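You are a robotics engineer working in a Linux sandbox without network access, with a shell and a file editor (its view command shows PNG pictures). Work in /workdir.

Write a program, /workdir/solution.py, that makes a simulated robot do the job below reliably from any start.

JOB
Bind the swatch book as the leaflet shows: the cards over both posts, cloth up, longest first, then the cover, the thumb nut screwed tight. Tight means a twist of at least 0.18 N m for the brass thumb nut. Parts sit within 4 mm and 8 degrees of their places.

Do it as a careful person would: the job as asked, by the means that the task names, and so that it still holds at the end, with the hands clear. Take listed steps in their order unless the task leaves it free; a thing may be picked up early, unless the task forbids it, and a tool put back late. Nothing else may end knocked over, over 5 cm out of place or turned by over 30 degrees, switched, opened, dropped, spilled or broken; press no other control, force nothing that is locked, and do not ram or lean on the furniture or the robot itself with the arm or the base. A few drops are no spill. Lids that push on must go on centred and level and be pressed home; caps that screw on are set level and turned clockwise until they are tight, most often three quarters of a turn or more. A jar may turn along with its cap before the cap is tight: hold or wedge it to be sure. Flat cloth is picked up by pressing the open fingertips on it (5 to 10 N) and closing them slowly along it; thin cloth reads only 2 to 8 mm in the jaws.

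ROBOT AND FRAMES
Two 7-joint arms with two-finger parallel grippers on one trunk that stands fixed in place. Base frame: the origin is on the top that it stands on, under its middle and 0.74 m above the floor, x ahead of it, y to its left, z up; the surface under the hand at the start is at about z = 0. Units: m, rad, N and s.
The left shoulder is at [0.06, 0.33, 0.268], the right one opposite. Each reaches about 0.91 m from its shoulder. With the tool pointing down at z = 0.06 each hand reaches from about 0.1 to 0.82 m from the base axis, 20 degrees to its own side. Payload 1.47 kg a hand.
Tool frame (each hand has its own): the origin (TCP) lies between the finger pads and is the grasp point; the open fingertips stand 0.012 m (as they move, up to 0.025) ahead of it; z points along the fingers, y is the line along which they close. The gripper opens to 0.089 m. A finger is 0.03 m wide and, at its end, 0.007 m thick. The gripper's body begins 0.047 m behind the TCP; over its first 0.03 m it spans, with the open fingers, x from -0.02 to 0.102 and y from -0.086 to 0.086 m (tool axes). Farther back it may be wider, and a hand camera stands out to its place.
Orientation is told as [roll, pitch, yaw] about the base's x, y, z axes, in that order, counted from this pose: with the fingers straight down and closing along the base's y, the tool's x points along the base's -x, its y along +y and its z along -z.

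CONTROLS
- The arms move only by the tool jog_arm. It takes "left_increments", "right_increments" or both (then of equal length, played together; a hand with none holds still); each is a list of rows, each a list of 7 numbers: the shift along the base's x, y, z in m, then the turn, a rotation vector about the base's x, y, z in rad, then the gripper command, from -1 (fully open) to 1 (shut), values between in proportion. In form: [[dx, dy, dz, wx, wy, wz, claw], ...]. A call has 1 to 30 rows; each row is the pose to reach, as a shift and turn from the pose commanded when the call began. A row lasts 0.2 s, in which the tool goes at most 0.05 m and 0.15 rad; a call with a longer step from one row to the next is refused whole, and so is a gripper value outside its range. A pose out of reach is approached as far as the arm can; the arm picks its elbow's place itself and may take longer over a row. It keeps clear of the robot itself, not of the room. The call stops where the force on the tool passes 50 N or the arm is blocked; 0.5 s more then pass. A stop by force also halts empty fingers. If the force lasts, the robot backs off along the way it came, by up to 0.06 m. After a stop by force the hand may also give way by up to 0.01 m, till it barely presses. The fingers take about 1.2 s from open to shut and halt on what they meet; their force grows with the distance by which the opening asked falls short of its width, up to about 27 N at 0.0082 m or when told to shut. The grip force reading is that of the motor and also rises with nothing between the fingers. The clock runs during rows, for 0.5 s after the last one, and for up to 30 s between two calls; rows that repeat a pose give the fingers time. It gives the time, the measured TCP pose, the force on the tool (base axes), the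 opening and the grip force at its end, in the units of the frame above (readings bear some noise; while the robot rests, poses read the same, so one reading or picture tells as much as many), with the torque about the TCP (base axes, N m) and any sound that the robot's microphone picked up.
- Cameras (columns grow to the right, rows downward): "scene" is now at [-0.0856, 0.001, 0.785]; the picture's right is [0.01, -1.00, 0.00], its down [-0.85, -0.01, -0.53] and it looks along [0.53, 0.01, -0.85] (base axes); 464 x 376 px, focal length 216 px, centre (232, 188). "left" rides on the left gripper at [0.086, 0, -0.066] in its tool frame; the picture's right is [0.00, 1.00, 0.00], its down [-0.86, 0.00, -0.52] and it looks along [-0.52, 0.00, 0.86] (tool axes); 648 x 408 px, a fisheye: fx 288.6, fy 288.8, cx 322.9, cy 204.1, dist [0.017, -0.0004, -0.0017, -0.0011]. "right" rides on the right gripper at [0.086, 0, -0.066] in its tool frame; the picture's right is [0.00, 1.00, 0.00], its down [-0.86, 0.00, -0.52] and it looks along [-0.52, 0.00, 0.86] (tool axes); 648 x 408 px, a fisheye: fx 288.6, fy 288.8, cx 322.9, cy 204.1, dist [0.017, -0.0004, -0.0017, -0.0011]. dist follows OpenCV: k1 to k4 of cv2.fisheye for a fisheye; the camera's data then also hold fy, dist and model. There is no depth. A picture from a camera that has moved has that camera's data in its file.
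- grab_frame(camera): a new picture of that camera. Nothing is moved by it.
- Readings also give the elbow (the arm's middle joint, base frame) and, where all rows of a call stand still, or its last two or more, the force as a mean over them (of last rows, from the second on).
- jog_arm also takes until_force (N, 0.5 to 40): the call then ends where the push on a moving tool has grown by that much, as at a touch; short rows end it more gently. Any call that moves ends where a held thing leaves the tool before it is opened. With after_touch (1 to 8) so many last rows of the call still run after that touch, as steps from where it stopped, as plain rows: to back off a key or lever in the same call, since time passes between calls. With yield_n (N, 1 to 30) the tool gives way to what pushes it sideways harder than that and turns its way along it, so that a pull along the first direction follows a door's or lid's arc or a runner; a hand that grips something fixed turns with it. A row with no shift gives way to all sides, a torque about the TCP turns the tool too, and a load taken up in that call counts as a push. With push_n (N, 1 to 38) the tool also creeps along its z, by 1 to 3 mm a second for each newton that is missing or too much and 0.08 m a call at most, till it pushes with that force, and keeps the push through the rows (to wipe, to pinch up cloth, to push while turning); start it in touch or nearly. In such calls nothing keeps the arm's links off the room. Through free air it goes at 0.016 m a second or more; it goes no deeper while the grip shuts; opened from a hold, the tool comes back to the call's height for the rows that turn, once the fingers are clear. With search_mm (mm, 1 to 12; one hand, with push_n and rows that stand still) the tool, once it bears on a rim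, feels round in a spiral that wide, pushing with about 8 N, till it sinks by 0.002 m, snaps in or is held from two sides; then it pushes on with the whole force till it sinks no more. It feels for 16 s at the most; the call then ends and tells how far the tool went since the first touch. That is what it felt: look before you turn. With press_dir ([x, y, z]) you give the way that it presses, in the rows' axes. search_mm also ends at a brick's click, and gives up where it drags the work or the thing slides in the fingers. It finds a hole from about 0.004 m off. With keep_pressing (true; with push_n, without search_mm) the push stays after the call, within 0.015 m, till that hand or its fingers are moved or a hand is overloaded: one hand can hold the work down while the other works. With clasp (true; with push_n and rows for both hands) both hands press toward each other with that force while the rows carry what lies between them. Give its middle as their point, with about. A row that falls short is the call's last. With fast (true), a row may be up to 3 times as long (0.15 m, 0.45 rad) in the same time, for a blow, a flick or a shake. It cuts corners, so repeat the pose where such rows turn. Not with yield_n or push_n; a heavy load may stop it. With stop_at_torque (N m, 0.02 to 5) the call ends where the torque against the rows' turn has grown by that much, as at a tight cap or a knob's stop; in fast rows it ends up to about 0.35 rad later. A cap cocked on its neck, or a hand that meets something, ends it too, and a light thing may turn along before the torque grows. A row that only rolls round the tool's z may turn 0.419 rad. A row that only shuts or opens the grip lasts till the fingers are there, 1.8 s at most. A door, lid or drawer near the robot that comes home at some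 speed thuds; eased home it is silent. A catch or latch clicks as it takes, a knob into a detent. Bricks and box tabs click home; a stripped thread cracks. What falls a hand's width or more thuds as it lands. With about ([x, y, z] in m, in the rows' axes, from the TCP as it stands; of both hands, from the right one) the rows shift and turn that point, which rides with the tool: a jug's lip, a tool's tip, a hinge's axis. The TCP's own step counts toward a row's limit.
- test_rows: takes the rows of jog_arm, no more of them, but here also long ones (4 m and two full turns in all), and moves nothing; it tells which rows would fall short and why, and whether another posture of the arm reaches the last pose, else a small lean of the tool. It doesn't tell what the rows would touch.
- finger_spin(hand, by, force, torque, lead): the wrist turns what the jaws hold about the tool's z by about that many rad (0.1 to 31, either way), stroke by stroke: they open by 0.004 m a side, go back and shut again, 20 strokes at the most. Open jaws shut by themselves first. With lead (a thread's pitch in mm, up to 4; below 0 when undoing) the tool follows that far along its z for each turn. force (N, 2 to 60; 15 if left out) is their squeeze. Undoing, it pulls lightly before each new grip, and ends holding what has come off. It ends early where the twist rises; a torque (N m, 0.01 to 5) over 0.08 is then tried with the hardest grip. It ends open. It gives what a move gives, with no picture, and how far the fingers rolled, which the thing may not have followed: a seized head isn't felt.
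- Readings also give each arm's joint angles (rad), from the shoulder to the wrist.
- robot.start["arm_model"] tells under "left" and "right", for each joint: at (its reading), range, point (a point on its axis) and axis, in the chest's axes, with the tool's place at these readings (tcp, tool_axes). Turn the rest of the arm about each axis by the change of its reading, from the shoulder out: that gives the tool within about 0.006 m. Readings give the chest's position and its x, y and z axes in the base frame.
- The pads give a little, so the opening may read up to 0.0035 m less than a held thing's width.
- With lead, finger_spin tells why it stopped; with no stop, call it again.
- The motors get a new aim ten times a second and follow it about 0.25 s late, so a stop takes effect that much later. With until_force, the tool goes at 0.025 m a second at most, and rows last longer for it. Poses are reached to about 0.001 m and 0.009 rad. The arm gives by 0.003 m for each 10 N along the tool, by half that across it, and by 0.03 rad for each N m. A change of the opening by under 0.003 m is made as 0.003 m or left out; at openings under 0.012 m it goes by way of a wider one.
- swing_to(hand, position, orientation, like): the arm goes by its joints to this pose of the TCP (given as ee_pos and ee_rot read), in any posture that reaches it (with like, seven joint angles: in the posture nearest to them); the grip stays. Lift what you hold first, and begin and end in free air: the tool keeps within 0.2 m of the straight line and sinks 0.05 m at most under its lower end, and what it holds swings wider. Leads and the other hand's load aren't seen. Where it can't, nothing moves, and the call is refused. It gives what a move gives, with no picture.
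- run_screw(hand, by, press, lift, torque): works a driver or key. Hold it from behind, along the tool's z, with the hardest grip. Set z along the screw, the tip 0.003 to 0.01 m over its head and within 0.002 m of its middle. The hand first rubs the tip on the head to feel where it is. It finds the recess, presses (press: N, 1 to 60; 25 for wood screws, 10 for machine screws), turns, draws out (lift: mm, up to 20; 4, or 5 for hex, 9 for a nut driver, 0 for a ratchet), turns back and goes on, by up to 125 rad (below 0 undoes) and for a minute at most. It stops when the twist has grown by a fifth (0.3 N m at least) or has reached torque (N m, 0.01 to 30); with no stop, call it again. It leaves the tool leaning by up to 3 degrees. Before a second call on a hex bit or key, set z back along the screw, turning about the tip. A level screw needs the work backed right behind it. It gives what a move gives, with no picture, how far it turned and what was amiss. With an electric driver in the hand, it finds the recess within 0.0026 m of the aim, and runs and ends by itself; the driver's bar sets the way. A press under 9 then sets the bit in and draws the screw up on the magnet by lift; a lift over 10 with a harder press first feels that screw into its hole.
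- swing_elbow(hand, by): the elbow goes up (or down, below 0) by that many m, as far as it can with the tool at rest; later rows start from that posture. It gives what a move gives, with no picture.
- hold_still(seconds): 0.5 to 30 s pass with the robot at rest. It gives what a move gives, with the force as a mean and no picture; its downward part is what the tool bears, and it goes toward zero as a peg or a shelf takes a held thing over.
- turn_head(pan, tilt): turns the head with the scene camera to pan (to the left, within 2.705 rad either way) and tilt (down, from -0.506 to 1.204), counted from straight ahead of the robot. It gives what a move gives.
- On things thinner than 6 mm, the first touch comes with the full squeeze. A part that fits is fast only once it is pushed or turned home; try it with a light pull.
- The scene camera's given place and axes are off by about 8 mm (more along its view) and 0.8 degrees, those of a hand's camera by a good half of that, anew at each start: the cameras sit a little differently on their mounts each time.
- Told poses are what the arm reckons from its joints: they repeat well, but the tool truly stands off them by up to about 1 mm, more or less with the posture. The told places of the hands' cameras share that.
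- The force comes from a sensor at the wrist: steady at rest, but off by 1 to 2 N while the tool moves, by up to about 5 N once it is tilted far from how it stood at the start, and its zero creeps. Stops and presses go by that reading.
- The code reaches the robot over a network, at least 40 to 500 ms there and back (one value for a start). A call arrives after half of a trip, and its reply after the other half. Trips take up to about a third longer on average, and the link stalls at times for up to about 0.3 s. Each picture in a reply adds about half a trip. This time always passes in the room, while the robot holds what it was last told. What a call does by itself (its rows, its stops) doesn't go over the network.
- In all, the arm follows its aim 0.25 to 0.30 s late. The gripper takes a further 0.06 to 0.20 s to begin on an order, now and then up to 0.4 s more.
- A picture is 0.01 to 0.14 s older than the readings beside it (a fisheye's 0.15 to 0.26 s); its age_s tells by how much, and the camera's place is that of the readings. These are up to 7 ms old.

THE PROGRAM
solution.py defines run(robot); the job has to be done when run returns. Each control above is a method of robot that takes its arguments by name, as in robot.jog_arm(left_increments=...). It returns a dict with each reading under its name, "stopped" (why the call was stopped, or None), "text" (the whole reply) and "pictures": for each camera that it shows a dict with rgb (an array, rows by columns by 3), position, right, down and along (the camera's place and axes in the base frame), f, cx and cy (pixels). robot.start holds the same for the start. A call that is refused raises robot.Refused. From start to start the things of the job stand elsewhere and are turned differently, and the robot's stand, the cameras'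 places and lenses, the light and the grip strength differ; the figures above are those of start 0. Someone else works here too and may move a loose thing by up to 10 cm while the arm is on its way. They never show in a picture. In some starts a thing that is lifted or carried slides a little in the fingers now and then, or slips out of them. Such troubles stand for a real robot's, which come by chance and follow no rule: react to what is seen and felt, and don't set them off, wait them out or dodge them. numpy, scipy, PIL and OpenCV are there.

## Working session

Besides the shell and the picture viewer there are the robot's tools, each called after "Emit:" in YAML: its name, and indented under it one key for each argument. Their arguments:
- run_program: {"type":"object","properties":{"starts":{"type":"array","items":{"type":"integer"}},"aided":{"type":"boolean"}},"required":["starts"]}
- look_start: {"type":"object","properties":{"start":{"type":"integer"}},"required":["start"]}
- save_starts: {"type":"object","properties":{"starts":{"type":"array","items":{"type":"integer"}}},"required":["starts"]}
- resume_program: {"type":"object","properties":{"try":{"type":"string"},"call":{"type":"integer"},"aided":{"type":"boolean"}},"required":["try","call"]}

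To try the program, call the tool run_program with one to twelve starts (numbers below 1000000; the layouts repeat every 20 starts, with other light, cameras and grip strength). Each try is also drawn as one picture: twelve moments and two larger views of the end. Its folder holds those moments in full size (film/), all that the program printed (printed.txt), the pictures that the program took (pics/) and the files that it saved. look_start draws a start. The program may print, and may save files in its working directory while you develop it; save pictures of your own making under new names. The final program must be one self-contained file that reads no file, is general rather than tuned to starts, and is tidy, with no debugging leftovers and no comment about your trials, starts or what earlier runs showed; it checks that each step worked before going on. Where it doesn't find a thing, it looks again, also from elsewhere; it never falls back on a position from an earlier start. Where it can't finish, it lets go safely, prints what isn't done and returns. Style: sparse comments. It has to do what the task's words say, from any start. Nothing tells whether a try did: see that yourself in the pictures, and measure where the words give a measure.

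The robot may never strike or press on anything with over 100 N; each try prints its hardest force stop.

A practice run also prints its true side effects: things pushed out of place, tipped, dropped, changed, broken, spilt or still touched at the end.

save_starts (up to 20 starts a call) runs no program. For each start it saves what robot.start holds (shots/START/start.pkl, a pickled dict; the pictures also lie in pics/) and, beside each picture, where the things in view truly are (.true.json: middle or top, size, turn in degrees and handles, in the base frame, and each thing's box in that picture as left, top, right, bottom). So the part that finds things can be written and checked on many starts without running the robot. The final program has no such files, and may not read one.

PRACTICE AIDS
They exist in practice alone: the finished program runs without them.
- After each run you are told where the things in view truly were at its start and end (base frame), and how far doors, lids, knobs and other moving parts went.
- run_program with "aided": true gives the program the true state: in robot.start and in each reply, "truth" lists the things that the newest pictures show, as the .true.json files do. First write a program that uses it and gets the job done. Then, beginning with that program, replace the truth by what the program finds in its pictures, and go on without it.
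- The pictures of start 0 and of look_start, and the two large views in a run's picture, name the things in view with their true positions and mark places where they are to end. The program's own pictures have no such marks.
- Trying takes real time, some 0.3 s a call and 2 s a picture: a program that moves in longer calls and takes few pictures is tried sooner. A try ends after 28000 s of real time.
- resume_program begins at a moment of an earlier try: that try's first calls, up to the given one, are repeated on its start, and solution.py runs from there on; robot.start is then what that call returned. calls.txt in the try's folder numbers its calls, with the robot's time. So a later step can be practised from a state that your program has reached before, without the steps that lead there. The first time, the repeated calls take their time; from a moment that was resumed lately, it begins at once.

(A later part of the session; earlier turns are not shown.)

View /workdir/v/scene0.png

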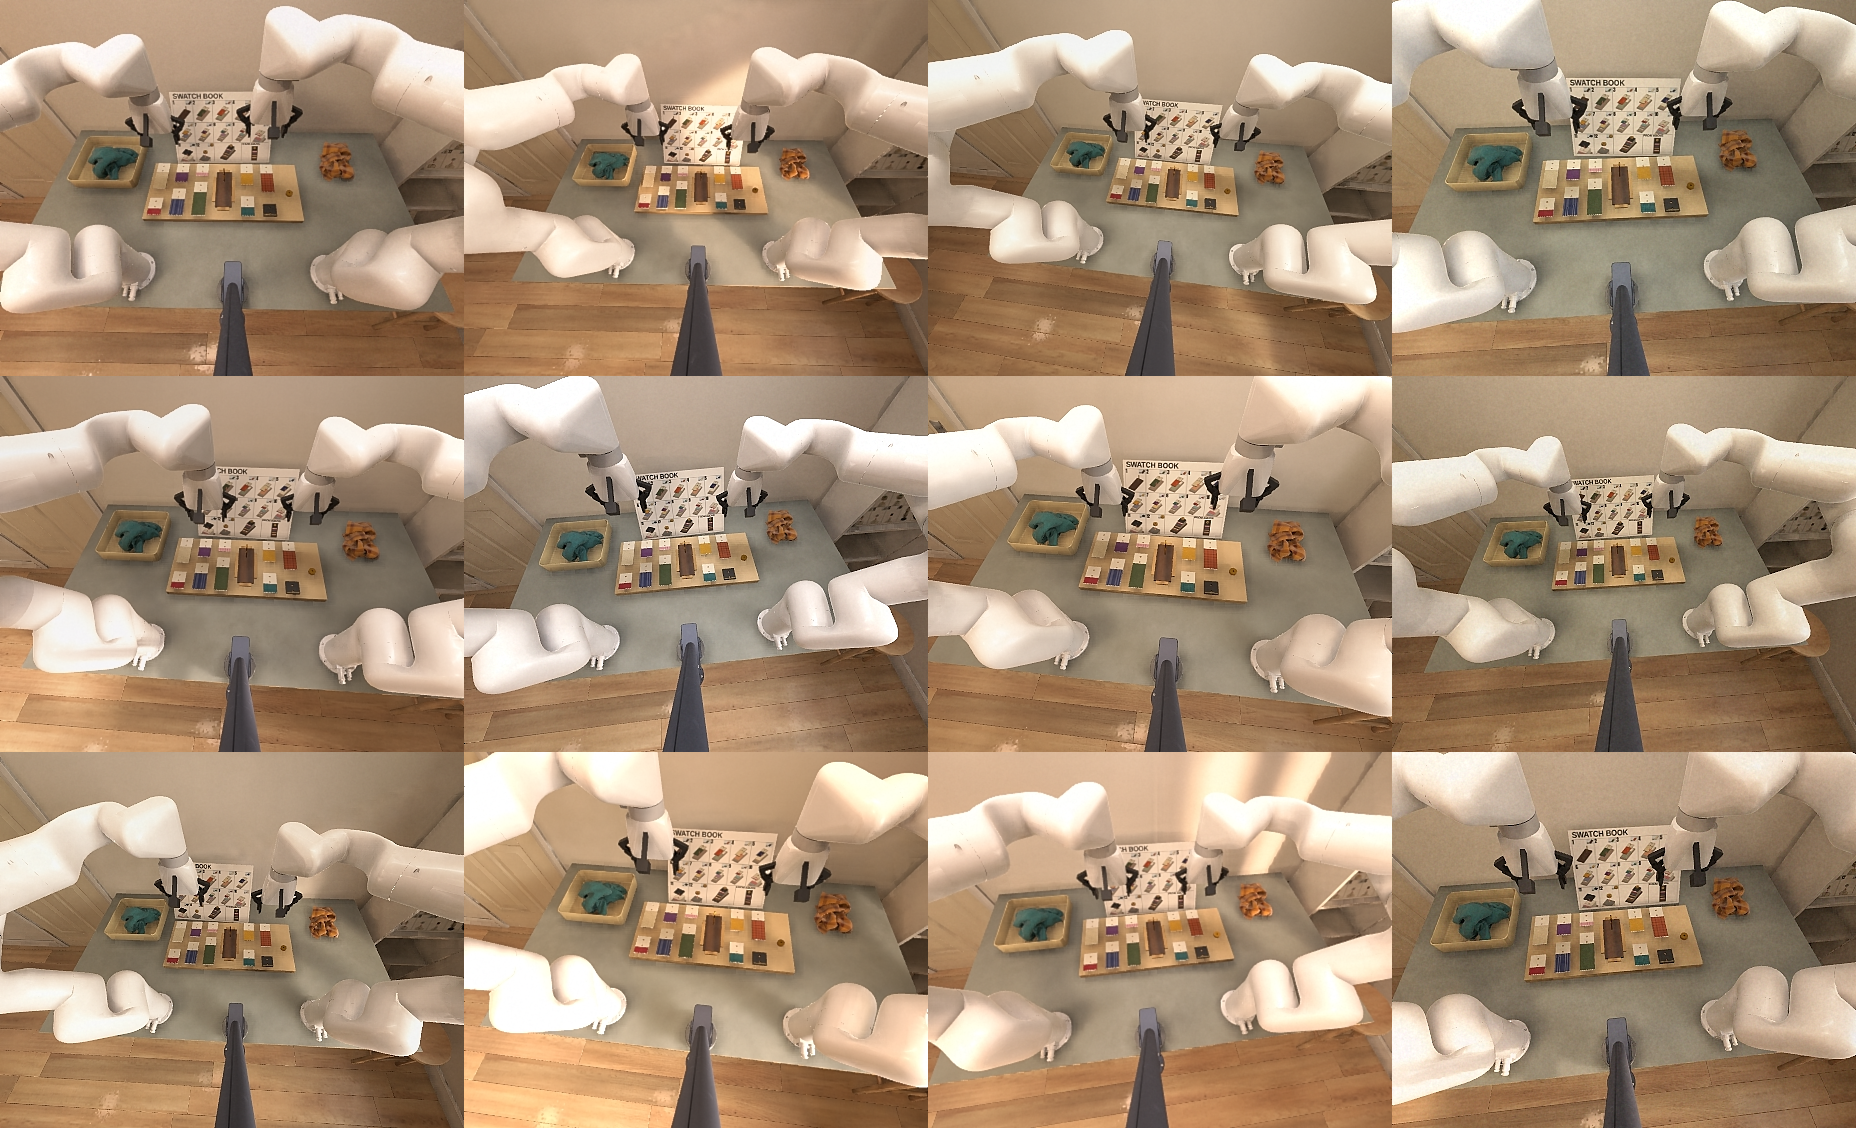

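```bash
cd /workdir; cat > show_truth.py <<'E'
import json,sys,pickle
import numpy as np
for s in range(20):
    t=json.load(open(f'shots/{s}/pics/000_scene.true.json'))
    st=pickle.load(open(f'shots/{s}/start.pkl','rb'))
    d={th['name']:th for th in t['things']}
    b=np.array(d['swatch work board']['centre'])
    print(s,b,d['swatch work board']['yaw'],' '.join('%s %s %s'%(k[:3],np.round((np.array(v['centre'])-b)[:2]*1000).astype(int),v['yaw']) for k,v in d.items() if ('card' in k or 'book' in k or 'nut' in k)))
    p=st['pictures']
    print('     ',[(k,p[k]['f'],p[k]['cx'],p[k]['cy'],p[k]['rgb'].shape) for k in p], st['left_ee_rot'],st['right_ee_rot'])
E
python3 show_truth.py
```

```text
0 [0.38  0.04  0.018] -90.0 gre [-48  95] -90.0 ora [  54 -180] -90.0 cre [ 59 265] -90.0 blu [-65 180] -90.0 yel [ 70 -95] -90.0 pur [ 75 180] -90.0 tea [-81 -95] -90.0 red [-87 265] -90.0 pin [92 95] -90.0 bla [ -98 -180] -90.0 bra [ -20 -265] -90.0 swa [0 0] -90.0 swa [255  10] -89.0
      [('scene', 215.6, 232.0, 188.0, (376, 464, 3)), ('right', 288.6, 322.9, 204.1, (408, 648, 3)), ('left', 288.6, 322.9, 204.1, (408, 648, 3))] [0.0, 0.002, 0.002] [0.0, 0.0, 0.0]
1 [ 0.38  -0.01   0.018] -90.0 gre [-48  95] -90.0 ora [  54 -180] -90.0 cre [ 59 265] -90.0 blu [-65 180] -90.0 yel [ 70 -95] -90.0 pur [ 75 180] -90.0 tea [-81 -95] -90.0 red [-87 265] -90.0 pin [92 95] -90.0 bla [ -98 -180] -90.0 bra [ -20 -265] -90.0 swa [0 0] -90.0 swa [263  -7] -92.0
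      [('scene', 181.2, 232.0, 188.0, (376, 464, 3)), ('right', 288.6, 322.9, 204.1, (408, 648, 3)), ('left', 288.6, 322.9, 204.1, (408, 648, 3))] [0.0, 0.0, 0.002] [0.0, 0.0, 0.002]
2 [ 0.38  -0.01   0.018] -90.0 gre [-48  95] -90.0 ora [  54 -180] -90.0 cre [ 59 265] -90.0 blu [-65 180] -90.0 yel [ 70 -95] -90.0 pur [ 75 180] -90.0 tea [-81 -95] -90.0 red [-87 265] -90.0 pin [92 95] -90.0 bla [ -98 -180] -90.0 bra [ -20 -265] -90.0 swa [0 0] -90.0 swa [256  17] -91.0
      [('scene', 174.6, 232.0, 188.0, (376, 464, 3)), ('right', 288.6, 322.9, 204.1, (408, 648, 3)), ('left', 288.6, 322.9, 204.1, (408, 648, 3))] [0.0, 0.0, 0.002] [0.0, -0.002, -0.002]
3 [ 0.38  -0.01   0.018] -90.0 gre [-48  95] -90.0 ora [  54 -180] -90.0 cre [ 59 265] -90.0 blu [-65 180] -90.0 yel [ 70 -95] -90.0 pur [ 75 180] -90.0 tea [-81 -95] -90.0 red [-87 265] -90.0 pin [92 95] -90.0 bla [ -98 -180] -90.0 bra [ -20 -265] -90.0 swa [0 0] -90.0 swa [259 -25] -93.0
      [('scene', 231.9, 232.0, 188.0, (376, 464, 3)), ('right', 288.6, 322.9, 204.1, (408, 648, 3)), ('left', 288.6, 322.9, 204.1, (408, 648, 3))] [0.0, 0.002, 0.0] [0.0, 0.0, 0.0]
4 [ 0.38  -0.01   0.018] -90.0 gre [-48  95] -90.0 ora [  54 -180] -90.0 cre [ 59 265] -90.0 blu [-65 180] -90.0 yel [ 70 -95] -90.0 pur [ 75 180] -90.0 tea [-81 -95] -90.0 red [-87 265] -90.0 pin [92 95] -90.0 bla [ -98 -180] -90.0 bra [ -20 -265] -90.0 swa [0 0] -90.0 swa [262  16] -91.0
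      [('scene', 213.4, 232.0, 188.0, (376, 464, 3)), ('right', 288.6, 322.9, 204.1, (408, 648, 3)), ('left', 288.6, 322.9, 204.1, (408, 648, 3))] [0.0, 0.0, 0.0] [0.0, 0.0, 0.0]
5 [ 0.38  -0.01   0.018] -90.0 gre [-48  95] -90.0 ora [  54 -180] -90.0 cre [ 59 265] -90.0 blu [-65 180] -90.0 yel [ 70 -95] -90.0 pur [ 75 180] -90.0 tea [-81 -95] -90.0 red [-87 265] -90.0 pin [92 95] -90.0 bla [ -98 -180] -90.0 bra [ -20 -265] -90.0 swa [0 0] -90.0 swa [259   5] -88.0
      [('scene', 189.4, 232.0, 188.0, (376, 464, 3)), ('right', 288.6, 322.9, 204.1, (408, 648, 3)), ('left', 288.6, 322.9, 204.1, (408, 648, 3))] [-0.001, 0.0, 0.002] [0.0, 0.0, 0.001]
6 [0.38  0.04  0.018] -90.0 gre [-48  95] -90.0 ora [  54 -180] -90.0 cre [ 59 265] -90.0 blu [-65 180] -90.0 yel [ 70 -95] -90.0 pur [ 75 180] -90.0 tea [-81 -95] -90.0 red [-87 265] -90.0 pin [92 95] -90.0 bla [ -98 -180] -90.0 bra [ -20 -265] -90.0 swa [0 0] -90.0 swa [252 -24] -88.0
      [('scene', 224.8, 232.0, 188.0, (376, 464, 3)), ('right', 288.6, 322.9, 204.1, (408, 648, 3)), ('left', 288.6, 322.9, 204.1, (408, 648, 3))] [0.0, 0.002, 0.0] [0.0, 0.0, 0.0]
7 [ 0.38  -0.01   0.018] -90.0 gre [-48  95] -90.0 ora [  54 -180] -90.0 cre [ 59 265] -90.0 blu [-65 180] -90.0 yel [ 70 -95] -90.0 pur [ 75 180] -90.0 tea [-81 -95] -90.0 red [-87 265] -90.0 pin [92 95] -90.0 bla [ -98 -180] -90.0 bra [ -20 -265] -90.0 swa [0 0] -90.0 swa [264  14] -88.0
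      [('scene', 179.0, 232.0, 188.0, (376, 464, 3)), ('right', 288.6, 322.9, 204.1, (408, 648, 3)), ('left', 288.6, 322.9, 204.1, (408, 648, 3))] [-0.002, 0.0, 0.002] [-0.002, 0.0, 0.0]
8 [0.38  0.04  0.018] -90.0 gre [-48  95] -90.0 ora [  53 -180] -90.0 cre [ 59 265] -90.0 blu [-65 180] -90.0 yel [ 70 -95] -90.0 pur [ 75 180] -90.0 tea [-81 -95] -90.0 red [-87 265] -90.0 pin [92 95] -90.0 bla [ -98 -180] -90.0 bra [ -20 -265] -90.0 swa [0 0] -90.0 swa [257 109] -93.0
      [('scene', 176.2, 232.0, 188.0, (376, 464, 3)), ('right', 288.6, 322.9, 204.1, (408, 648, 3)), ('left', 288.6, 322.9, 204.1, (408, 648, 3))] [-0.002, 0.0, 0.0] [-0.002, 0.002, 0.0]
9 [ 0.38  -0.01   0.018] -90.0 gre [-48  95] -90.0 ora [  54 -180] -90.0 cre [ 59 265] -90.0 blu [-65 180] -90.0 yel [ 70 -95] -90.0 pur [ 75 180] -90.0 tea [-81 -95] -90.0 red [-87 265] -90.0 pin [92 95] -90.0 bla [ -98 -180] -90.0 bra [ -20 -265] -90.0 swa [0 0] -90.0 swa [261   1] -89.0
      [('scene', 223.3, 232.0, 188.0, (376, 464, 3)), ('right', 288.6, 322.9, 204.1, (408, 648, 3)), ('left', 288.6, 322.9, 204.1, (408, 648, 3))] [0.0, 0.0, 0.0] [-0.002, 0.002, 0.0]
10 [ 0.38  -0.06   0.018] -90.0 gre [-48  95] -90.0 ora [  54 -180] -90.0 cre [ 59 265] -90.0 blu [-65 180] -90.0 yel [ 70 -95] -90.0 pur [ 75 180] -90.0 tea [-81 -95] -90.0 red [-87 265] -90.0 pin [92 95] -90.0 bla [ -98 -180] -90.0 bra [ -20 -265] -90.0 swa [0 0] -90.0 swa [250  -2] -91.0
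      [('scene', 208.1, 232.0, 188.0, (376, 464, 3)), ('right', 288.6, 322.9, 204.1, (408, 648, 3)), ('left', 288.6, 322.9, 204.1, (408, 648, 3))] [0.0, 0.0, 0.0] [0.0, 0.0, 0.0]
11 [ 0.38  -0.01   0.018] -90.0 gre [-48  95] -90.0 ora [  53 -180] -90.0 cre [ 59 265] -90.0 blu [-65 180] -90.0 yel [ 70 -95] -90.0 pur [ 75 180] -90.0 tea [-81 -95] -90.0 red [-87 265] -90.0 pin [92 95] -90.0 bla [ -98 -180] -90.0 bra [ -20 -265] -90.0 swa [0 0] -90.0 swa [263 -82] -90.0
      [('scene', 234.2, 232.0, 188.0, (376, 464, 3)), ('right', 288.6, 322.9, 204.1, (408, 648, 3)), ('left', 288.6, 322.9, 204.1, (408, 648, 3))] [0.0, 0.0, -0.002] [0.0, 0.0, -0.002]
12 [ 0.38  -0.01   0.018] -90.0 gre [-48  95] -90.0 ora [  54 -180] -90.0 cre [ 59 265] -90.0 blu [-65 180] -90.0 yel [ 70 -95] -90.0 pur [ 75 180] -90.0 tea [-81 -95] -90.0 red [-87 265] -90.0 pin [92 95] -90.0 bla [ -98 -180] -90.0 bra [ -20 -265] -90.0 swa [0 0] -90.0 swa [263  27] -92.0
      [('scene', 224.5, 232.0, 188.0, (376, 464, 3)), ('right', 288.6, 322.9, 204.1, (408, 648, 3)), ('left', 288.6, 322.9, 204.1, (408, 648, 3))] [0.0, 0.0, 0.002] [0.0, -0.002, 0.002]
13 [0.38  0.04  0.018] -90.0 gre [-48  95] -90.0 ora [  54 -180] -90.0 cre [ 59 265] -90.0 blu [-65 180] -90.0 yel [ 70 -95] -90.0 pur [ 75 180] -90.0 tea [-81 -95] -90.0 red [-87 265] -90.0 pin [92 95] -90.0 bla [ -98 -180] -90.0 bra [ -20 -265] -90.0 swa [0 0] -90.0 swa [253   3] -91.0
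      [('scene', 194.2, 232.0, 188.0, (376, 464, 3)), ('right', 288.6, 322.9, 204.1, (408, 648, 3)), ('left', 288.6, 322.9, 204.1, (408, 648, 3))] [0.0, 0.0, 0.0] [0.0, 0.0, 0.002]
14 [0.33  0.09  0.018] -90.0 gre [-48  95] -90.0 ora [  53 -180] -90.0 cre [ 59 265] -90.0 blu [-65 180] -90.0 yel [ 70 -95] -90.0 pur [ 75 180] -90.0 tea [-81 -95] -90.0 red [-87 265] -90.0 pin [92 95] -90.0 bla [ -98 -180] -90.0 bra [ -20 -265] -90.0 swa [265 -25] -91.0 swa [0 0] -90.0
      [('scene', 237.3, 232.0, 188.0, (376, 464, 3)), ('right', 288.6, 322.9, 204.1, (408, 648, 3)), ('left', 288.6, 322.9, 204.1, (408, 648, 3))] [-0.001, 0.002, -0.004] [0.0, 0.0, 0.0]
15 [ 0.38  -0.01   0.018] -90.0 gre [-48  95] -90.0 ora [  54 -180] -90.0 cre [ 59 265] -90.0 blu [-65 180] -90.0 yel [ 70 -95] -90.0 pur [ 75 180] -90.0 tea [-81 -95] -90.0 red [-87 265] -90.0 pin [92 95] -90.0 bla [ -98 -180] -90.0 bra [ -20 -265] -90.0 swa [0 0] -90.0 swa [255  25] -92.0
      [('scene', 200.7, 232.0, 188.0, (376, 464, 3)), ('right', 288.6, 322.9, 204.1, (408, 648, 3)), ('left', 288.6, 322.9, 204.1, (408, 648, 3))] [0.0, 0.0, 0.0] [0.0, 0.0, 0.0]
16 [ 0.38  -0.01   0.018] -90.0 gre [-48  95] -90.0 ora [  54 -180] -90.0 cre [ 59 265] -90.0 blu [-65 180] -90.0 yel [ 70 -95] -90.0 pur [ 75 180] -90.0 tea [-81 -95] -90.0 red [-87 265] -90.0 pin [92 95] -90.0 bla [ -98 -180] -90.0 bra [ -20 -265] -90.0 swa [261 -76] -90.0 swa [0 0] -90.0
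      [('scene', 211.8, 232.0, 188.0, (376, 464, 3)), ('right', 288.6, 322.9, 204.1, (408, 648, 3)), ('left', 288.6, 322.9, 204.1, (408, 648, 3))] [0.0, 0.0, 0.0] [0.0, 0.0, 0.0]
17 [ 0.38  -0.01   0.018] -90.0 gre [-48  95] -90.0 ora [  54 -180] -90.0 cre [ 59 265] -90.0 blu [-65 180] -90.0 yel [ 70 -95] -90.0 pur [ 75 180] -90.0 tea [-81 -95] -90.0 red [-87 265] -90.0 pin [92 95] -90.0 bla [ -98 -180] -90.0 bra [ -20 -265] -90.0 swa [0 0] -90.0 swa [252  15] -89.0
      [('scene', 202.7, 232.0, 188.0, (376, 464, 3)), ('right', 288.6, 322.9, 204.1, (408, 648, 3)), ('left', 288.6, 322.9, 204.1, (408, 648, 3))] [0.0, -0.002, 0.002] [0.0, 0.0, 0.0]
18 [ 0.38  -0.01   0.018] -90.0 gre [-48  95] -90.0 ora [  54 -180] -90.0 cre [ 59 265] -90.0 blu [-65 180] -90.0 yel [ 70 -95] -90.0 pur [ 75 180] -90.0 tea [-81 -95] -90.0 red [-87 265] -90.0 pin [92 95] -90.0 bla [ -98 -180] -90.0 bra [ -20 -265] -90.0 swa [0 0] -90.0 swa [261 -35] -92.0
      [('scene', 208.8, 232.0, 188.0, (376, 464, 3)), ('right', 288.6, 322.9, 204.1, (408, 648, 3)), ('left', 288.6, 322.9, 204.1, (408, 648, 3))] [0.002, 0.002, 0.0] [-0.002, 0.0, 0.002]
19 [0.33  0.04  0.018] -90.0 gre [-48  95] -90.0 ora [  54 -180] -90.0 cre [ 59 265] -90.0 blu [-65 180] -90.0 yel [ 70 -95] -90.0 pur [ 75 180] -90.0 tea [-81 -95] -90.0 red [-87 265] -90.0 pin [92 95] -90.0 bla [ -98 -180] -90.0 bra [ -20 -265] -90.0 swa [259  33] -90.0 swa [0 0] -90.0
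      [('scene', 177.4, 232.0, 188.0, (376, 464, 3)), ('right', 288.6, 322.9, 204.1, (408, 648, 3)), ('left', 288.6, 322.9, 204.1, (408, 648, 3))] [0.0, 0.0, 0.002] [0.0, 0.0, 0.002]
```

View /workdir/v/left0.png

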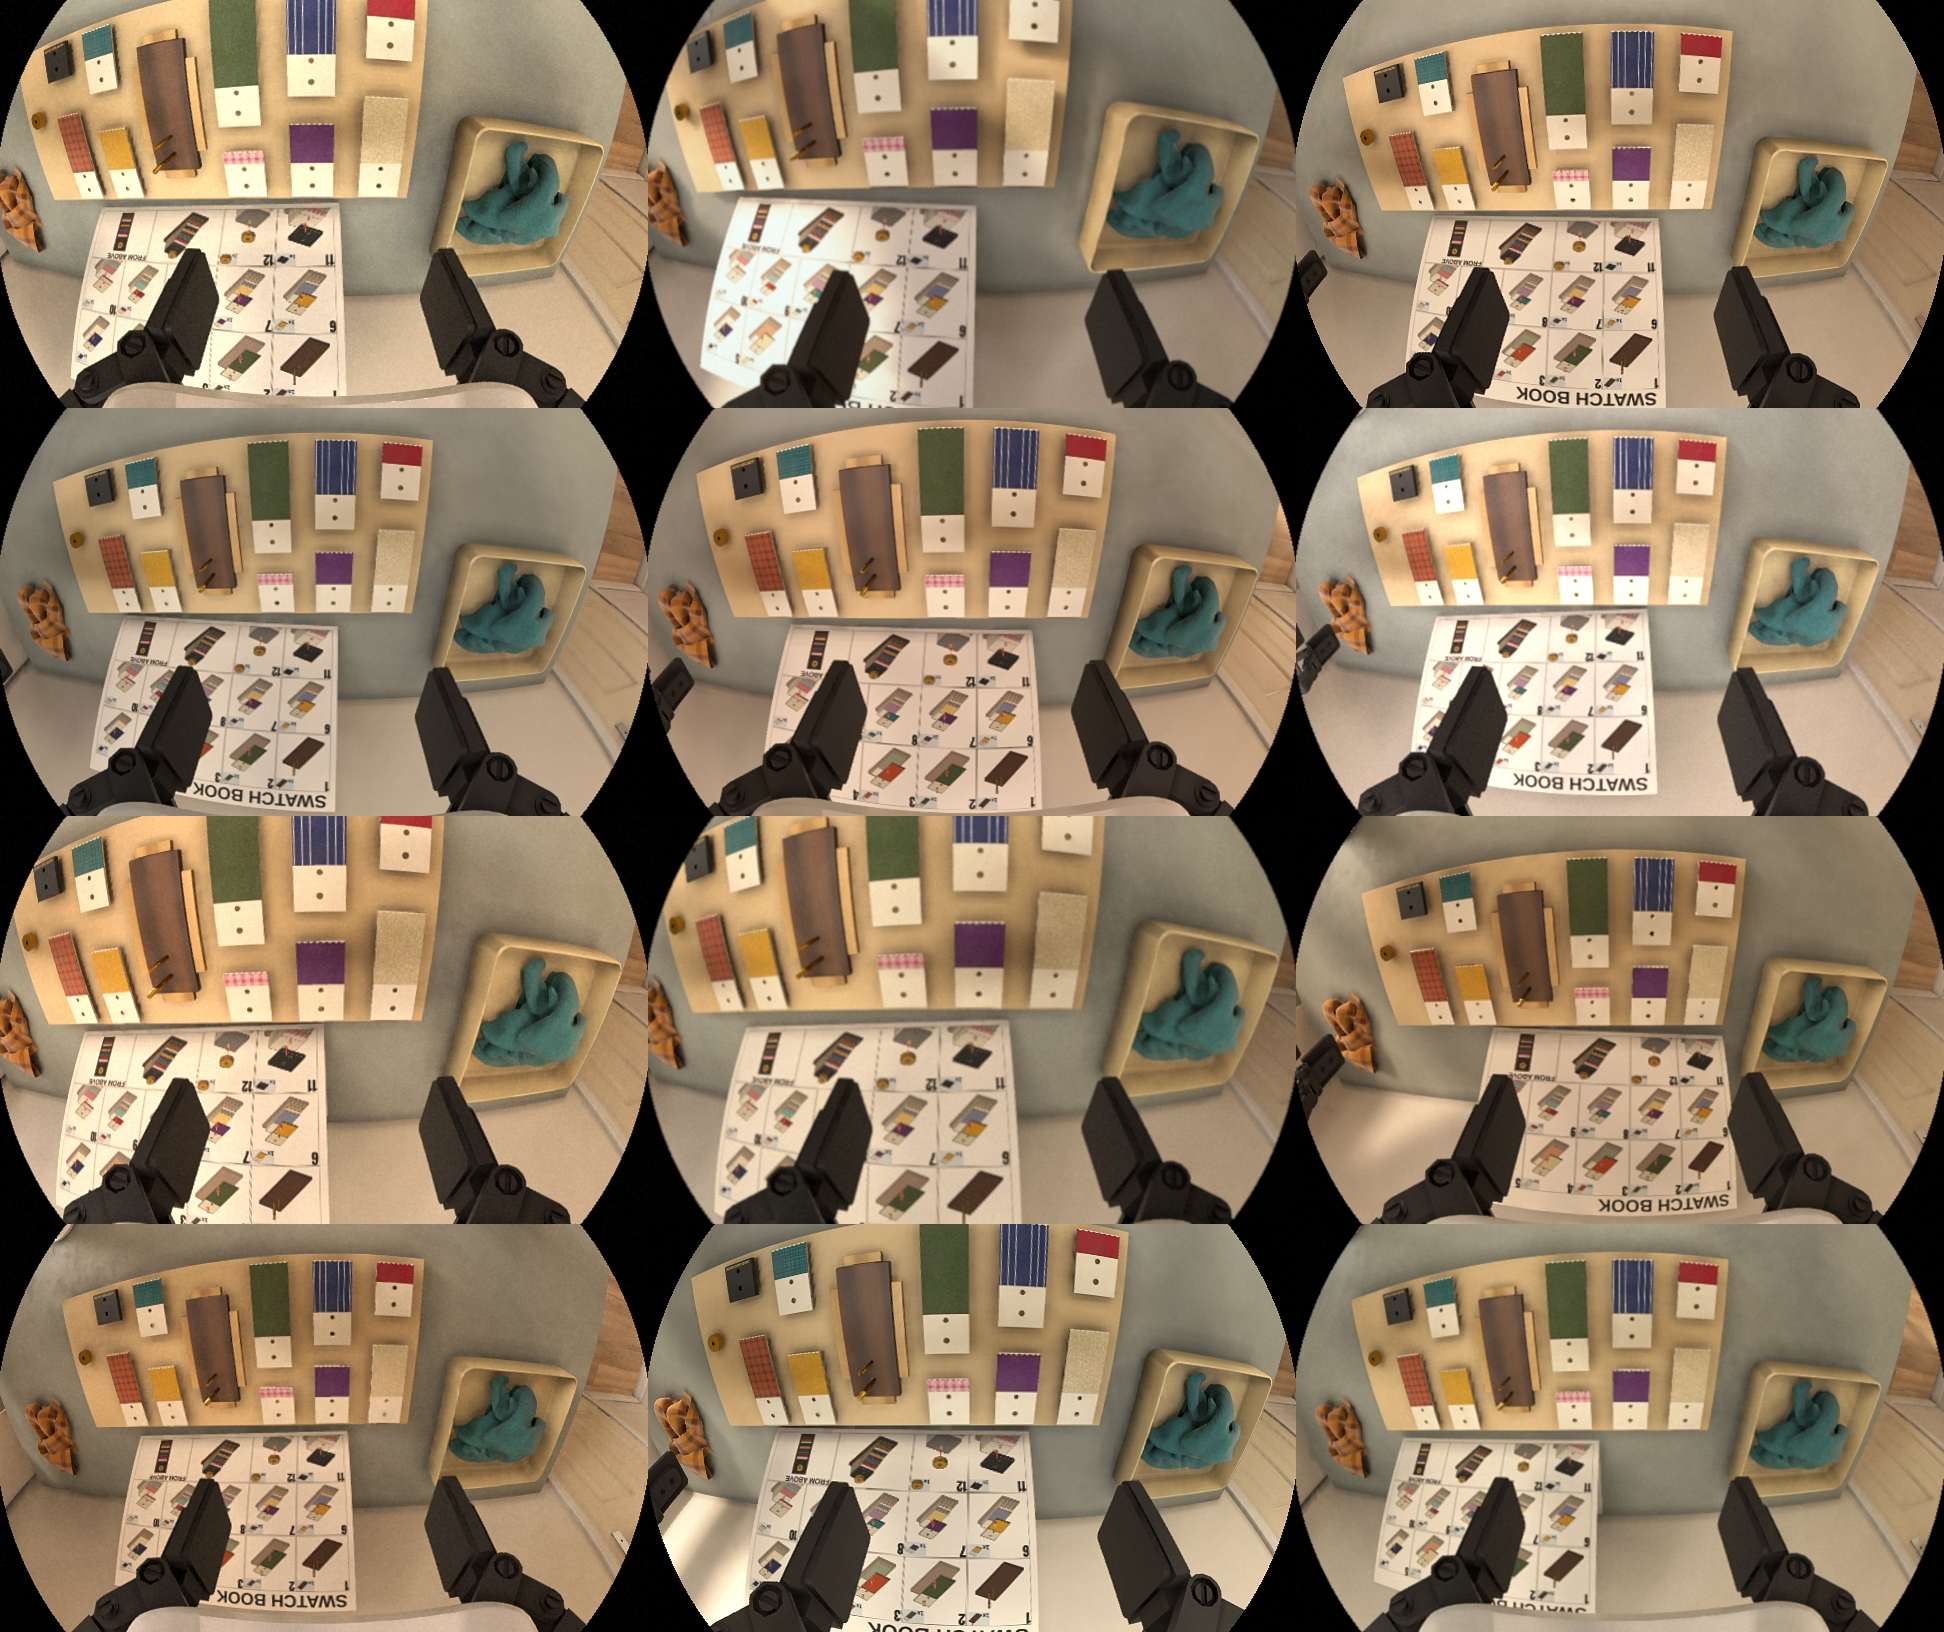

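```bash
cd /workdir; cat > base.py <<'E'
import numpy as np, pickle, time
from scipy.spatial.transform import Rotation as Rot
R0=np.diag([-1.,1.,-1.])
def rot_of(rpy): return Rot.from_euler('xyz',rpy).as_matrix()@R0
class Arm:
    def __init__(s,robot,side):
        s.r=robot; s.side=side; s.last=robot.start
        s.p=np.array(robot.start[side+'_ee_pos']); s.R=rot_of(robot.start[side+'_ee_rot']); s.g=-1+2*(1-min(robot.start[side+'_opening'],0.089)/0.089)
    def go(s,p=None,rpy=None,g=None,step=0.04,hold=0,**kw):
        p=s.p if p is None else np.array(p,float); R=s.R if rpy is None else rot_of(rpy); g=s.g if g is None else g
        d=p-s.p; w=Rot.from_matrix(R@s.R.T).as_rotvec()
        n=max(1,int(np.ceil(max(np.linalg.norm(d)/step,np.linalg.norm(w)/0.13))))
        rows=[[*(d*(i/n)),*(w*(i/n)),g] for i in range(1,n+1)]
        rows+=[rows[-1]]*hold
        r=s.r.jog_arm(**{s.side+'_increments':[[float(x) for x in q] for q in rows]},**kw)
        s.p,s.R,s.g,s.last=p,R,g,r
        if r['stopped']:
            s.p=np.array(r[s.side+'_ee_pos']); s.R=rot_of(r[s.side+'_ee_rot'])
        print(s.side,np.round(p,4),'->',r[s.side+'_ee_pos'],r[s.side+'_ee_rot'],'F',r[s.side+'_force'],'T',r[s.side+'_wrist_torque'],'op',r[s.side+'_opening'],r[s.side+'_finger_force'],r['stopped'],r['time_s'],list(r['pictures']))
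        return r
E
cat base.py > solution.py; cat >> solution.py <<'E'
def run(robot):
    print(robot.start.get('truth'))
    L=Arm(robot,'left'); Rr=Arm(robot,'right')
    out=[]
    def snap(a,name):
        r=robot.grab_frame(camera=a.side); out.append((name,r))
    r=L.go([0.35,0.42,0.3],[0,0,0]); print(r['text'])
    Rr.go([0.47,0.05,0.22],[0,-0.6,0]); snap(Rr,'leaflet')
    Rr.go([0.50,0.15,0.18],[0,-0.6,0]); snap(Rr,'leaflet')
    Rr.go([0.50,-0.05,0.18],[0,-0.6,0]); snap(Rr,'leaflet')
    Rr.go([0.42,0.04,0.14],[0,0,0]); snap(Rr,'posts')
    Rr.go([0.42,0.04,0.115],[0,0,0]); snap(Rr,'posts')
    Rr.go([0.44,-0.02,0.12],[0,0,1.2]); snap(Rr,'posts side')
    Rr.go([0.44,-0.0,0.12],[0,-0.5,1.57]); snap(Rr,'posts side')
    Rr.go([0.36,-0.225,0.09],[0,0,0]); snap(Rr,'nut')
    Rr.go([0.30,-0.14,0.09],[0,0,0]); snap(Rr,'cover')
    Rr.go([0.46,-0.14,0.09],[0,0,0]); snap(Rr,'orange')
    Rr.go([0.25,-0.14,0.07],[0,-0.5,0]); snap(Rr,'low')
    print(out[-1][1]['text'])
    pickle.dump(out,open('out.pkl','wb'))
E
```

```text
(no output)
```

Emit:
run_program:
  starts: [0]
  aided: true

```text
start 0: the program ran to its end; ended at 34 s after 23 calls; force stops 0; side effects: none; picture: runs/002_start0/film.png
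truly, at the start (base frame, m): green swatch card middle [0.332, 0.135, 0.038], turned -90.0 degrees; orange swatch card middle [0.434, -0.14, 0.038], turned -90.0 degrees; cream swatch card middle [0.439, 0.305, 0.038], turned -90.0 degrees; blue swatch card middle [0.315, 0.22, 0.038], turned -90.0 degrees; yellow swatch card middle [0.45, -0.055, 0.038], turned -90.0 degrees; purple swatch card middle [0.455, 0.22, 0.038], turned -90.0 degrees; teal swatch card middle [0.299, -0.055, 0.038], turned -90.0 degrees; red swatch card middle [0.293, 0.305, 0.038], turned -90.0 degrees; pink swatch card middle [0.472, 0.135, 0.038], turned -90.0 degrees; black book cover middle [0.282, -0.14, 0.04], turned -90.0 degrees; brass thumb nut middle [0.36, -0.225, 0.035], turned -90.0 degrees; swatch book back middle [0.38, 0.04, 0.061], turned -90.0 degrees; swatch work board middle [0.38, 0.04, 0.018], turned -90.0 degrees; swatch book leaflet middle [0.635, 0.05, 0.133], turned -89.0 degrees; teal t-shirt middle [0.527, 0.554, 0.036], its own corners (two of the hem, then the upper outer ends) [[0.519, 0.572, 0.025], [0.513, 0.552, 0.005], [0.588, 0.535, 0.005], [0.423, 0.53, 0.012]], the middle of its top edge [0.524, 0.492, 0.005], 19% lying open; sample basket middle [0.52, 0.55, 0.03], turned -90.0 degrees
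truly, at the end (base frame, m): green swatch card middle [0.332, 0.135, 0.038], turned -90.0 degrees; orange swatch card middle [0.434, -0.14, 0.038], turned -90.0 degrees; cream swatch card middle [0.439, 0.305, 0.038], turned -90.0 degrees; blue swatch card middle [0.315, 0.22, 0.038], turned -90.0 degrees; yellow swatch card middle [0.45, -0.055, 0.038], turned -90.0 degrees; purple swatch card middle [0.455, 0.22, 0.038], turned -90.0 degrees; teal swatch card middle [0.299, -0.055, 0.038], turned -90.0 degrees; red swatch card middle [0.293, 0.305, 0.038], turned -90.0 degrees; pink swatch card middle [0.472, 0.135, 0.038], turned -90.0 degrees; black book cover middle [0.282, -0.14, 0.04], turned -90.0 degrees; brass thumb nut middle [0.36, -0.225, 0.035], turned -90.0 degrees; swatch book back middle [0.38, 0.04, 0.061], turned -90.0 degrees; swatch work board middle [0.38, 0.04, 0.018], turned -90.0 degrees; teal t-shirt middle [0.527, 0.554, 0.036], its own corners (two of the hem, then the upper outer ends) [[0.519, 0.572, 0.025], [0.513, 0.552, 0.005], [0.588, 0.535, 0.005], [0.423, 0.53, 0.012]], the middle of its top edge [0.524, 0.492, 0.005], 19% lying open; sample basket middle [0.52, 0.55, 0.03], turned -90.0 degrees; swatch book leaflet middle [0.635, 0.05, 0.133], turned -89.0 degrees
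0.4199, 0.2996] [-0.004, 0.0, 0.0] F [-0.3, 0.0, 0.2] T [0.0, -0.07, 0.0] op 0.0889 0.1 None 1.8 []
time_s: 1.8
left_ee_pos: [0.3496, 0.4199, 0.2996]
left_ee_rot: [-0.004, 0.0, 0.0]
left_force: [-0.3, 0.0, 0.2]
left_wrist_torque: [0.0, -0.07, 0.0]
left_opening: 0.0889
left_finger_force: 0.1
left_joint angles: [0.887, -0.986, -0.757, 2.327, -0.607, 1.63, -2.78]
left_elbow: [-0.0528, 0.5259, 0.462]
right_ee_pos: [0.3811, -0.0902, 0.3494]
right_ee_rot: [0.0, 0.0, 0.0]
right_force: [-0.2, -0.1, -0.1]
right_wrist_torque: [0.02, -0.02, 0.0]
right_opening: 0.0889
right_finger_force: 0.1
right_joint angles: [0.784, -0.264, -0.122, 1.965, -0.031, 1.438, -2.471]
right_elbow: [0.0459, -0.3532, 0.564]
left joints allow a turn about the tool's z of: [1.047, -6.283]
chest position: [0.0, -0.0001, 0.2678]
chest axes: [[1.0, 0.0001, 0.0], [-0.0001, 1.0, 0.0], [0.0, 0.0, 1.0]]
head pan, tilt: [0.014, 1.012]
right [0.47 0.05 0.22] -> [0.4701, 0.05, 0.2211] [-0.002, -0.595, 0.002] F [0.0, -0.1, 0.1] T [0.03, 0.01, 0.01] op 0.0889 0.1 None 3.9 []
right [0.5  0.15 0.18] -> [0.5003, 0.1493, 0.1806] [-0.002, -0.595, 0.002] F [-0.1, -0.3, -0.2] T [0.04, -0.02, 0.02] op 0.0889 0.0 None 6.7 []
right [ 0.5  -0.05  0.18] -> [0.5006, -0.0494, 0.1803] [-0.002, -0.599, 0.002] F [0.1, -0.1, -0.3] T [0.02, -0.01, 0.01] op 0.0889 0.0 None 9.9 []
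right [0.42 0.04 0.14] -> [0.42, 0.0395, 0.1395] [0.0, 0.002, 0.0] F [-0.1, 0.2, -0.1] T [-0.03, -0.02, 0.0] op 0.0889 0.1 None 13.2 []
right [0.42  0.04  0.115] -> [0.4208, 0.04, 0.1159] [0.0, 0.002, 0.0] F [-0.2, -0.2, 0.2] T [0.03, -0.04, 0.0] op 0.0889 0.1 None 14.8 []
right [ 0.44 -0.02  0.12] -> [0.4402, -0.0201, 0.1198] [-0.002, -0.005, 1.199] F [0.1, 0.0, -0.3] T [-0.01, 0.01, 0.0] op 0.0889 0.0 None 18.4 []
right [ 0.44 -0.    0.12] -> [0.4408, -0.009, 0.1196] [0.028, -0.276, 1.393] F [-0.2, 0.0, -0.3] T [0.0, -0.02, -0.01] op 0.0889 0.2 None 20.9 []
right [ 0.36  -0.225  0.09 ] -> [0.3596, -0.2342, 0.0901] [-0.058, 0.222, -0.171] F [-0.1, 0.2, -0.2] T [-0.05, -0.01, 0.01] op 0.0889 0.1 None 24.9 []
right [ 0.3  -0.14  0.09] -> [0.2997, -0.1492, 0.0897] [-0.063, 0.22, -0.171] F [-0.2, -0.1, -0.2] T [0.01, -0.02, -0.01] op 0.0889 0.1 None 26.9 []
right [ 0.46 -0.14  0.09] -> [0.4607, -0.1497, 0.0899] [-0.059, 0.225, -0.169] F [-0.5, 0.0, -0.4] T [-0.02, -0.06, 0.01] op 0.0889 0.1 None 29.4 []
right [ 0.25 -0.14  0.07] -> [0.2506, -0.1498, 0.0696] [0.028, -0.28, -0.177] F [0.1, 0.0, -0.1] T [0.01, 0.02, 0.0] op 0.0889 0.1 None 32.9 []
taken
```

```bash
cd /workdir; ls runs/002_start0 runs/002_start0/pics; cat runs/002_start0/calls.txt; head -c 3000 runs/002_start0/printed.txt; python3 -c "
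from PIL import Image
import glob
fs=sorted(glob.glob('runs/002_start0/pics/*right.png'));print(fs)
ims=[Image.open(f) for f in fs][-11:]
M=Image.new('RGB',(648*3,408*3))
for i,im in enumerate(ims[:1]): M.paste(im.resize((648*3,408*3),Image.LANCZOS).rotate(180),(0,0))
M.save('v/a.png')
M=Image.new('RGB',(648*3,408*4))
for i,im in enumerate(ims): M.paste(im,((i%3)*648,(i//3)*408))
M.save('v/b.png')
"
```

```text
runs/002_start0:
calls.txt
film
film.png
out.pkl
pics
printed.txt
solution.py

runs/002_start0/pics:
000_left.json
000_left.png
000_right.json
000_right.png
000_scene.json
000_scene.png
003_right.json
003_right.png
006_right.json
006_right.png
008_right.json
008_right.png
011_right.json
011_right.png
013_right.json
013_right.png
016_right.json
016_right.png
018_right.json
018_right.png
021_right.json
021_right.png
023_right.json
023_right.png
025_right.json
025_right.png
028_right.json
028_right.png
1 1.8 s jog_arm
2 3.9 s jog_arm
3 4.3 s grab_frame
4 6.7 s jog_arm
5 7.1 s grab_frame
6 9.9 s jog_arm
7 10.3 s grab_frame
8 13.2 s jog_arm
9 13.5 s grab_frame
10 14.8 s jog_arm
11 15.1 s grab_frame
12 18.4 s jog_arm
13 18.7 s grab_frame
14 20.9 s jog_arm
15 21.2 s grab_frame
16 24.9 s jog_arm
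17 25.3 s grab_frame
18 26.9 s jog_arm
19 27.3 s grab_frame
20 29.4 s jog_arm
21 29.7 s grab_frame
22 32.9 s jog_arm
23 33.3 s grab_frame
[{'name': 'green swatch card', 'centre': [0.332, 0.135, 0.038], 'size': [0.052, 0.152, 0.004], 'yaw': -90.0, 'tilt': 0, 'foot_top_z': [0.036, 0.04]}, {'name': 'orange swatch card', 'centre': [0.434, -0.14, 0.038], 'size': [0.052, 0.141, 0.004], 'yaw': -90.0, 'tilt': 0, 'foot_top_z': [0.036, 0.04]}, {'name': 'cream swatch card', 'centre': [0.439, 0.305, 0.038], 'size': [0.052, 0.13, 0.004], 'yaw': -90.0, 'tilt': 0, 'foot_top_z': [0.036, 0.04]}, {'name': 'blue swatch card', 'centre': [0.315, 0.22, 0.038], 'size': [0.052, 0.119, 0.004], 'yaw': -90.0, 'tilt': 0, 'foot_top_z': [0.036, 0.04]}, {'name': 'yellow swatch card', 'centre': [0.45, -0.055, 0.038], 'size': [0.052, 0.108, 0.004], 'yaw': -90.0, 'tilt': 0, 'foot_top_z': [0.036, 0.04]}, {'name': 'purple swatch card', 'centre': [0.455, 0.22, 0.038], 'size': [0.052, 0.097, 0.004], 'yaw': -90.0, 'tilt': 0, 'foot_top_z': [0.036, 0.04]}, {'name': 'teal swatch card', 'centre': [0.299, -0.055, 0.038], 'size': [0.052, 0.086, 0.004], 'yaw': -90.0, 'tilt': 0, 'foot_top_z': [0.036, 0.04]}, {'name': 'red swatch card', 'centre': [0.293, 0.305, 0.038], 'size': [0.052, 0.075, 0.004], 'yaw': -90.0, 'tilt': 0, 'foot_top_z': [0.036, 0.04]}, {'name': 'pink swatch card', 'centre': [0.472, 0.135, 0.038], 'size': [0.052, 0.064, 0.004], 'yaw': -90.0, 'tilt': 0, 'foot_top_z': [0.036, 0.04]}, {'name': 'black book cover', 'centre': [0.282, -0.14, 0.04], 'size': [0.052, 0.052, 0.008], 'yaw': -90.0, 'tilt': 0, 'foot_top_z': [0.036, 0.044]}, {'name': 'brass thumb nut', 'centre': [0.36, -0.225, 0.035], 'size': [0.028, 0.028, 0.015], 'yaw': -90.0, 'tilt': 0, 'foot_top_z': [0.027, 0.042]}, {'name': 'swatch book back',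 'centre': [0.38, 0.04, 0.061], 'size': [0.066, 0.168, 0.067], 'yaw': -90.0, 'tilt': 0, 'foot_top_z': [0.027, 0.094]}, {'name': 'swatch work board', 'centre': [0.38, 0.04, 0.018], 'size': [0.62, 0.268, 0.036], 'yaw': -90.0, 'tilt': 0, 'foot_top_z': [0.0, 0.036]}, {'name': 'swatch book leaflet', 'centre': [0.635, 0.05, 0.133], 'size': [0.42, 0.193, 0.265], 'yaw': -89.0, 'tilt': 0, 'foot_top_z': [0.0, 0.265]}, {'name': 'teal t-shirt', 'centre': [0.527, 0.554, 0.036], 'corners': [[0.43, 0.507, 0.015], [0.584, 0.456, 0.011], [0.608, 0.644, 0.007], [0.476, 0.631, 0.007]], 'top_z': 0.107, 'own_corners': [[0.519, 0.572, 0.025], [0.513, 0.552, 0.005], [0.588, 0.535, 0.005], [0.423, 0.53, 0.012]], 'lies_open': 0.19, 'neck': [0.524, 0.492, 0.005]}, {'name': 'sample basket', 'centre': [0.52, 0.55, 0.03], 'size': [0.27, 0.25, 0.06], 'yaw': -90.0, 'tilt': 0, 'foot_top_z': [0.0, 0.06]}]
left [0.35 0.42 0.3 ] -> [0.3496, 0.4199, 0.2996] [-0.004, 0.0, 0.0] F [-0.3, 0.0, 0.2] T [0.0, -0.07, 0.0] op 0.0889 0.1 None 1.8 []
time_s: 1.8
left_ee_pos: [0.3496, 0.4199, 0.2996]
left_ee_rot: [-0.004, 0.0, 0.0]
left_force: [-0.3, 0.0, 0.2]
left_wrist_torque: [0.0, -0.07, 0.0]
left_opening: 0.0889
left_finger_force: 0.1
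left_joint angles: [0.887, -0.986, -0.757, 2.327, -0.607, 1.63, -2.78]
left_elbow: [-0.0528, 0.5259, 0.462]
right_ee_pos: [0.3['runs/002_start0/pics/000_right.png', 'runs/002_start0/pics/003_right.png', 'runs/002_start0/pics/006_right.png', 'runs/002_start0/pics/008_right.png', 'runs/002_start0/pics/011_right.png', 'runs/002_start0/pics/013_right.png', 'runs/002_start0/pics/016_right.png', 'runs/002_start0/pics/018_right.png', 'runs/002_start0/pics/021_right.png', 'runs/002_start0/pics/023_right.png', 'runs/002_start0/pics/025_right.png', 'runs/002_start0/pics/028_right.png']
```

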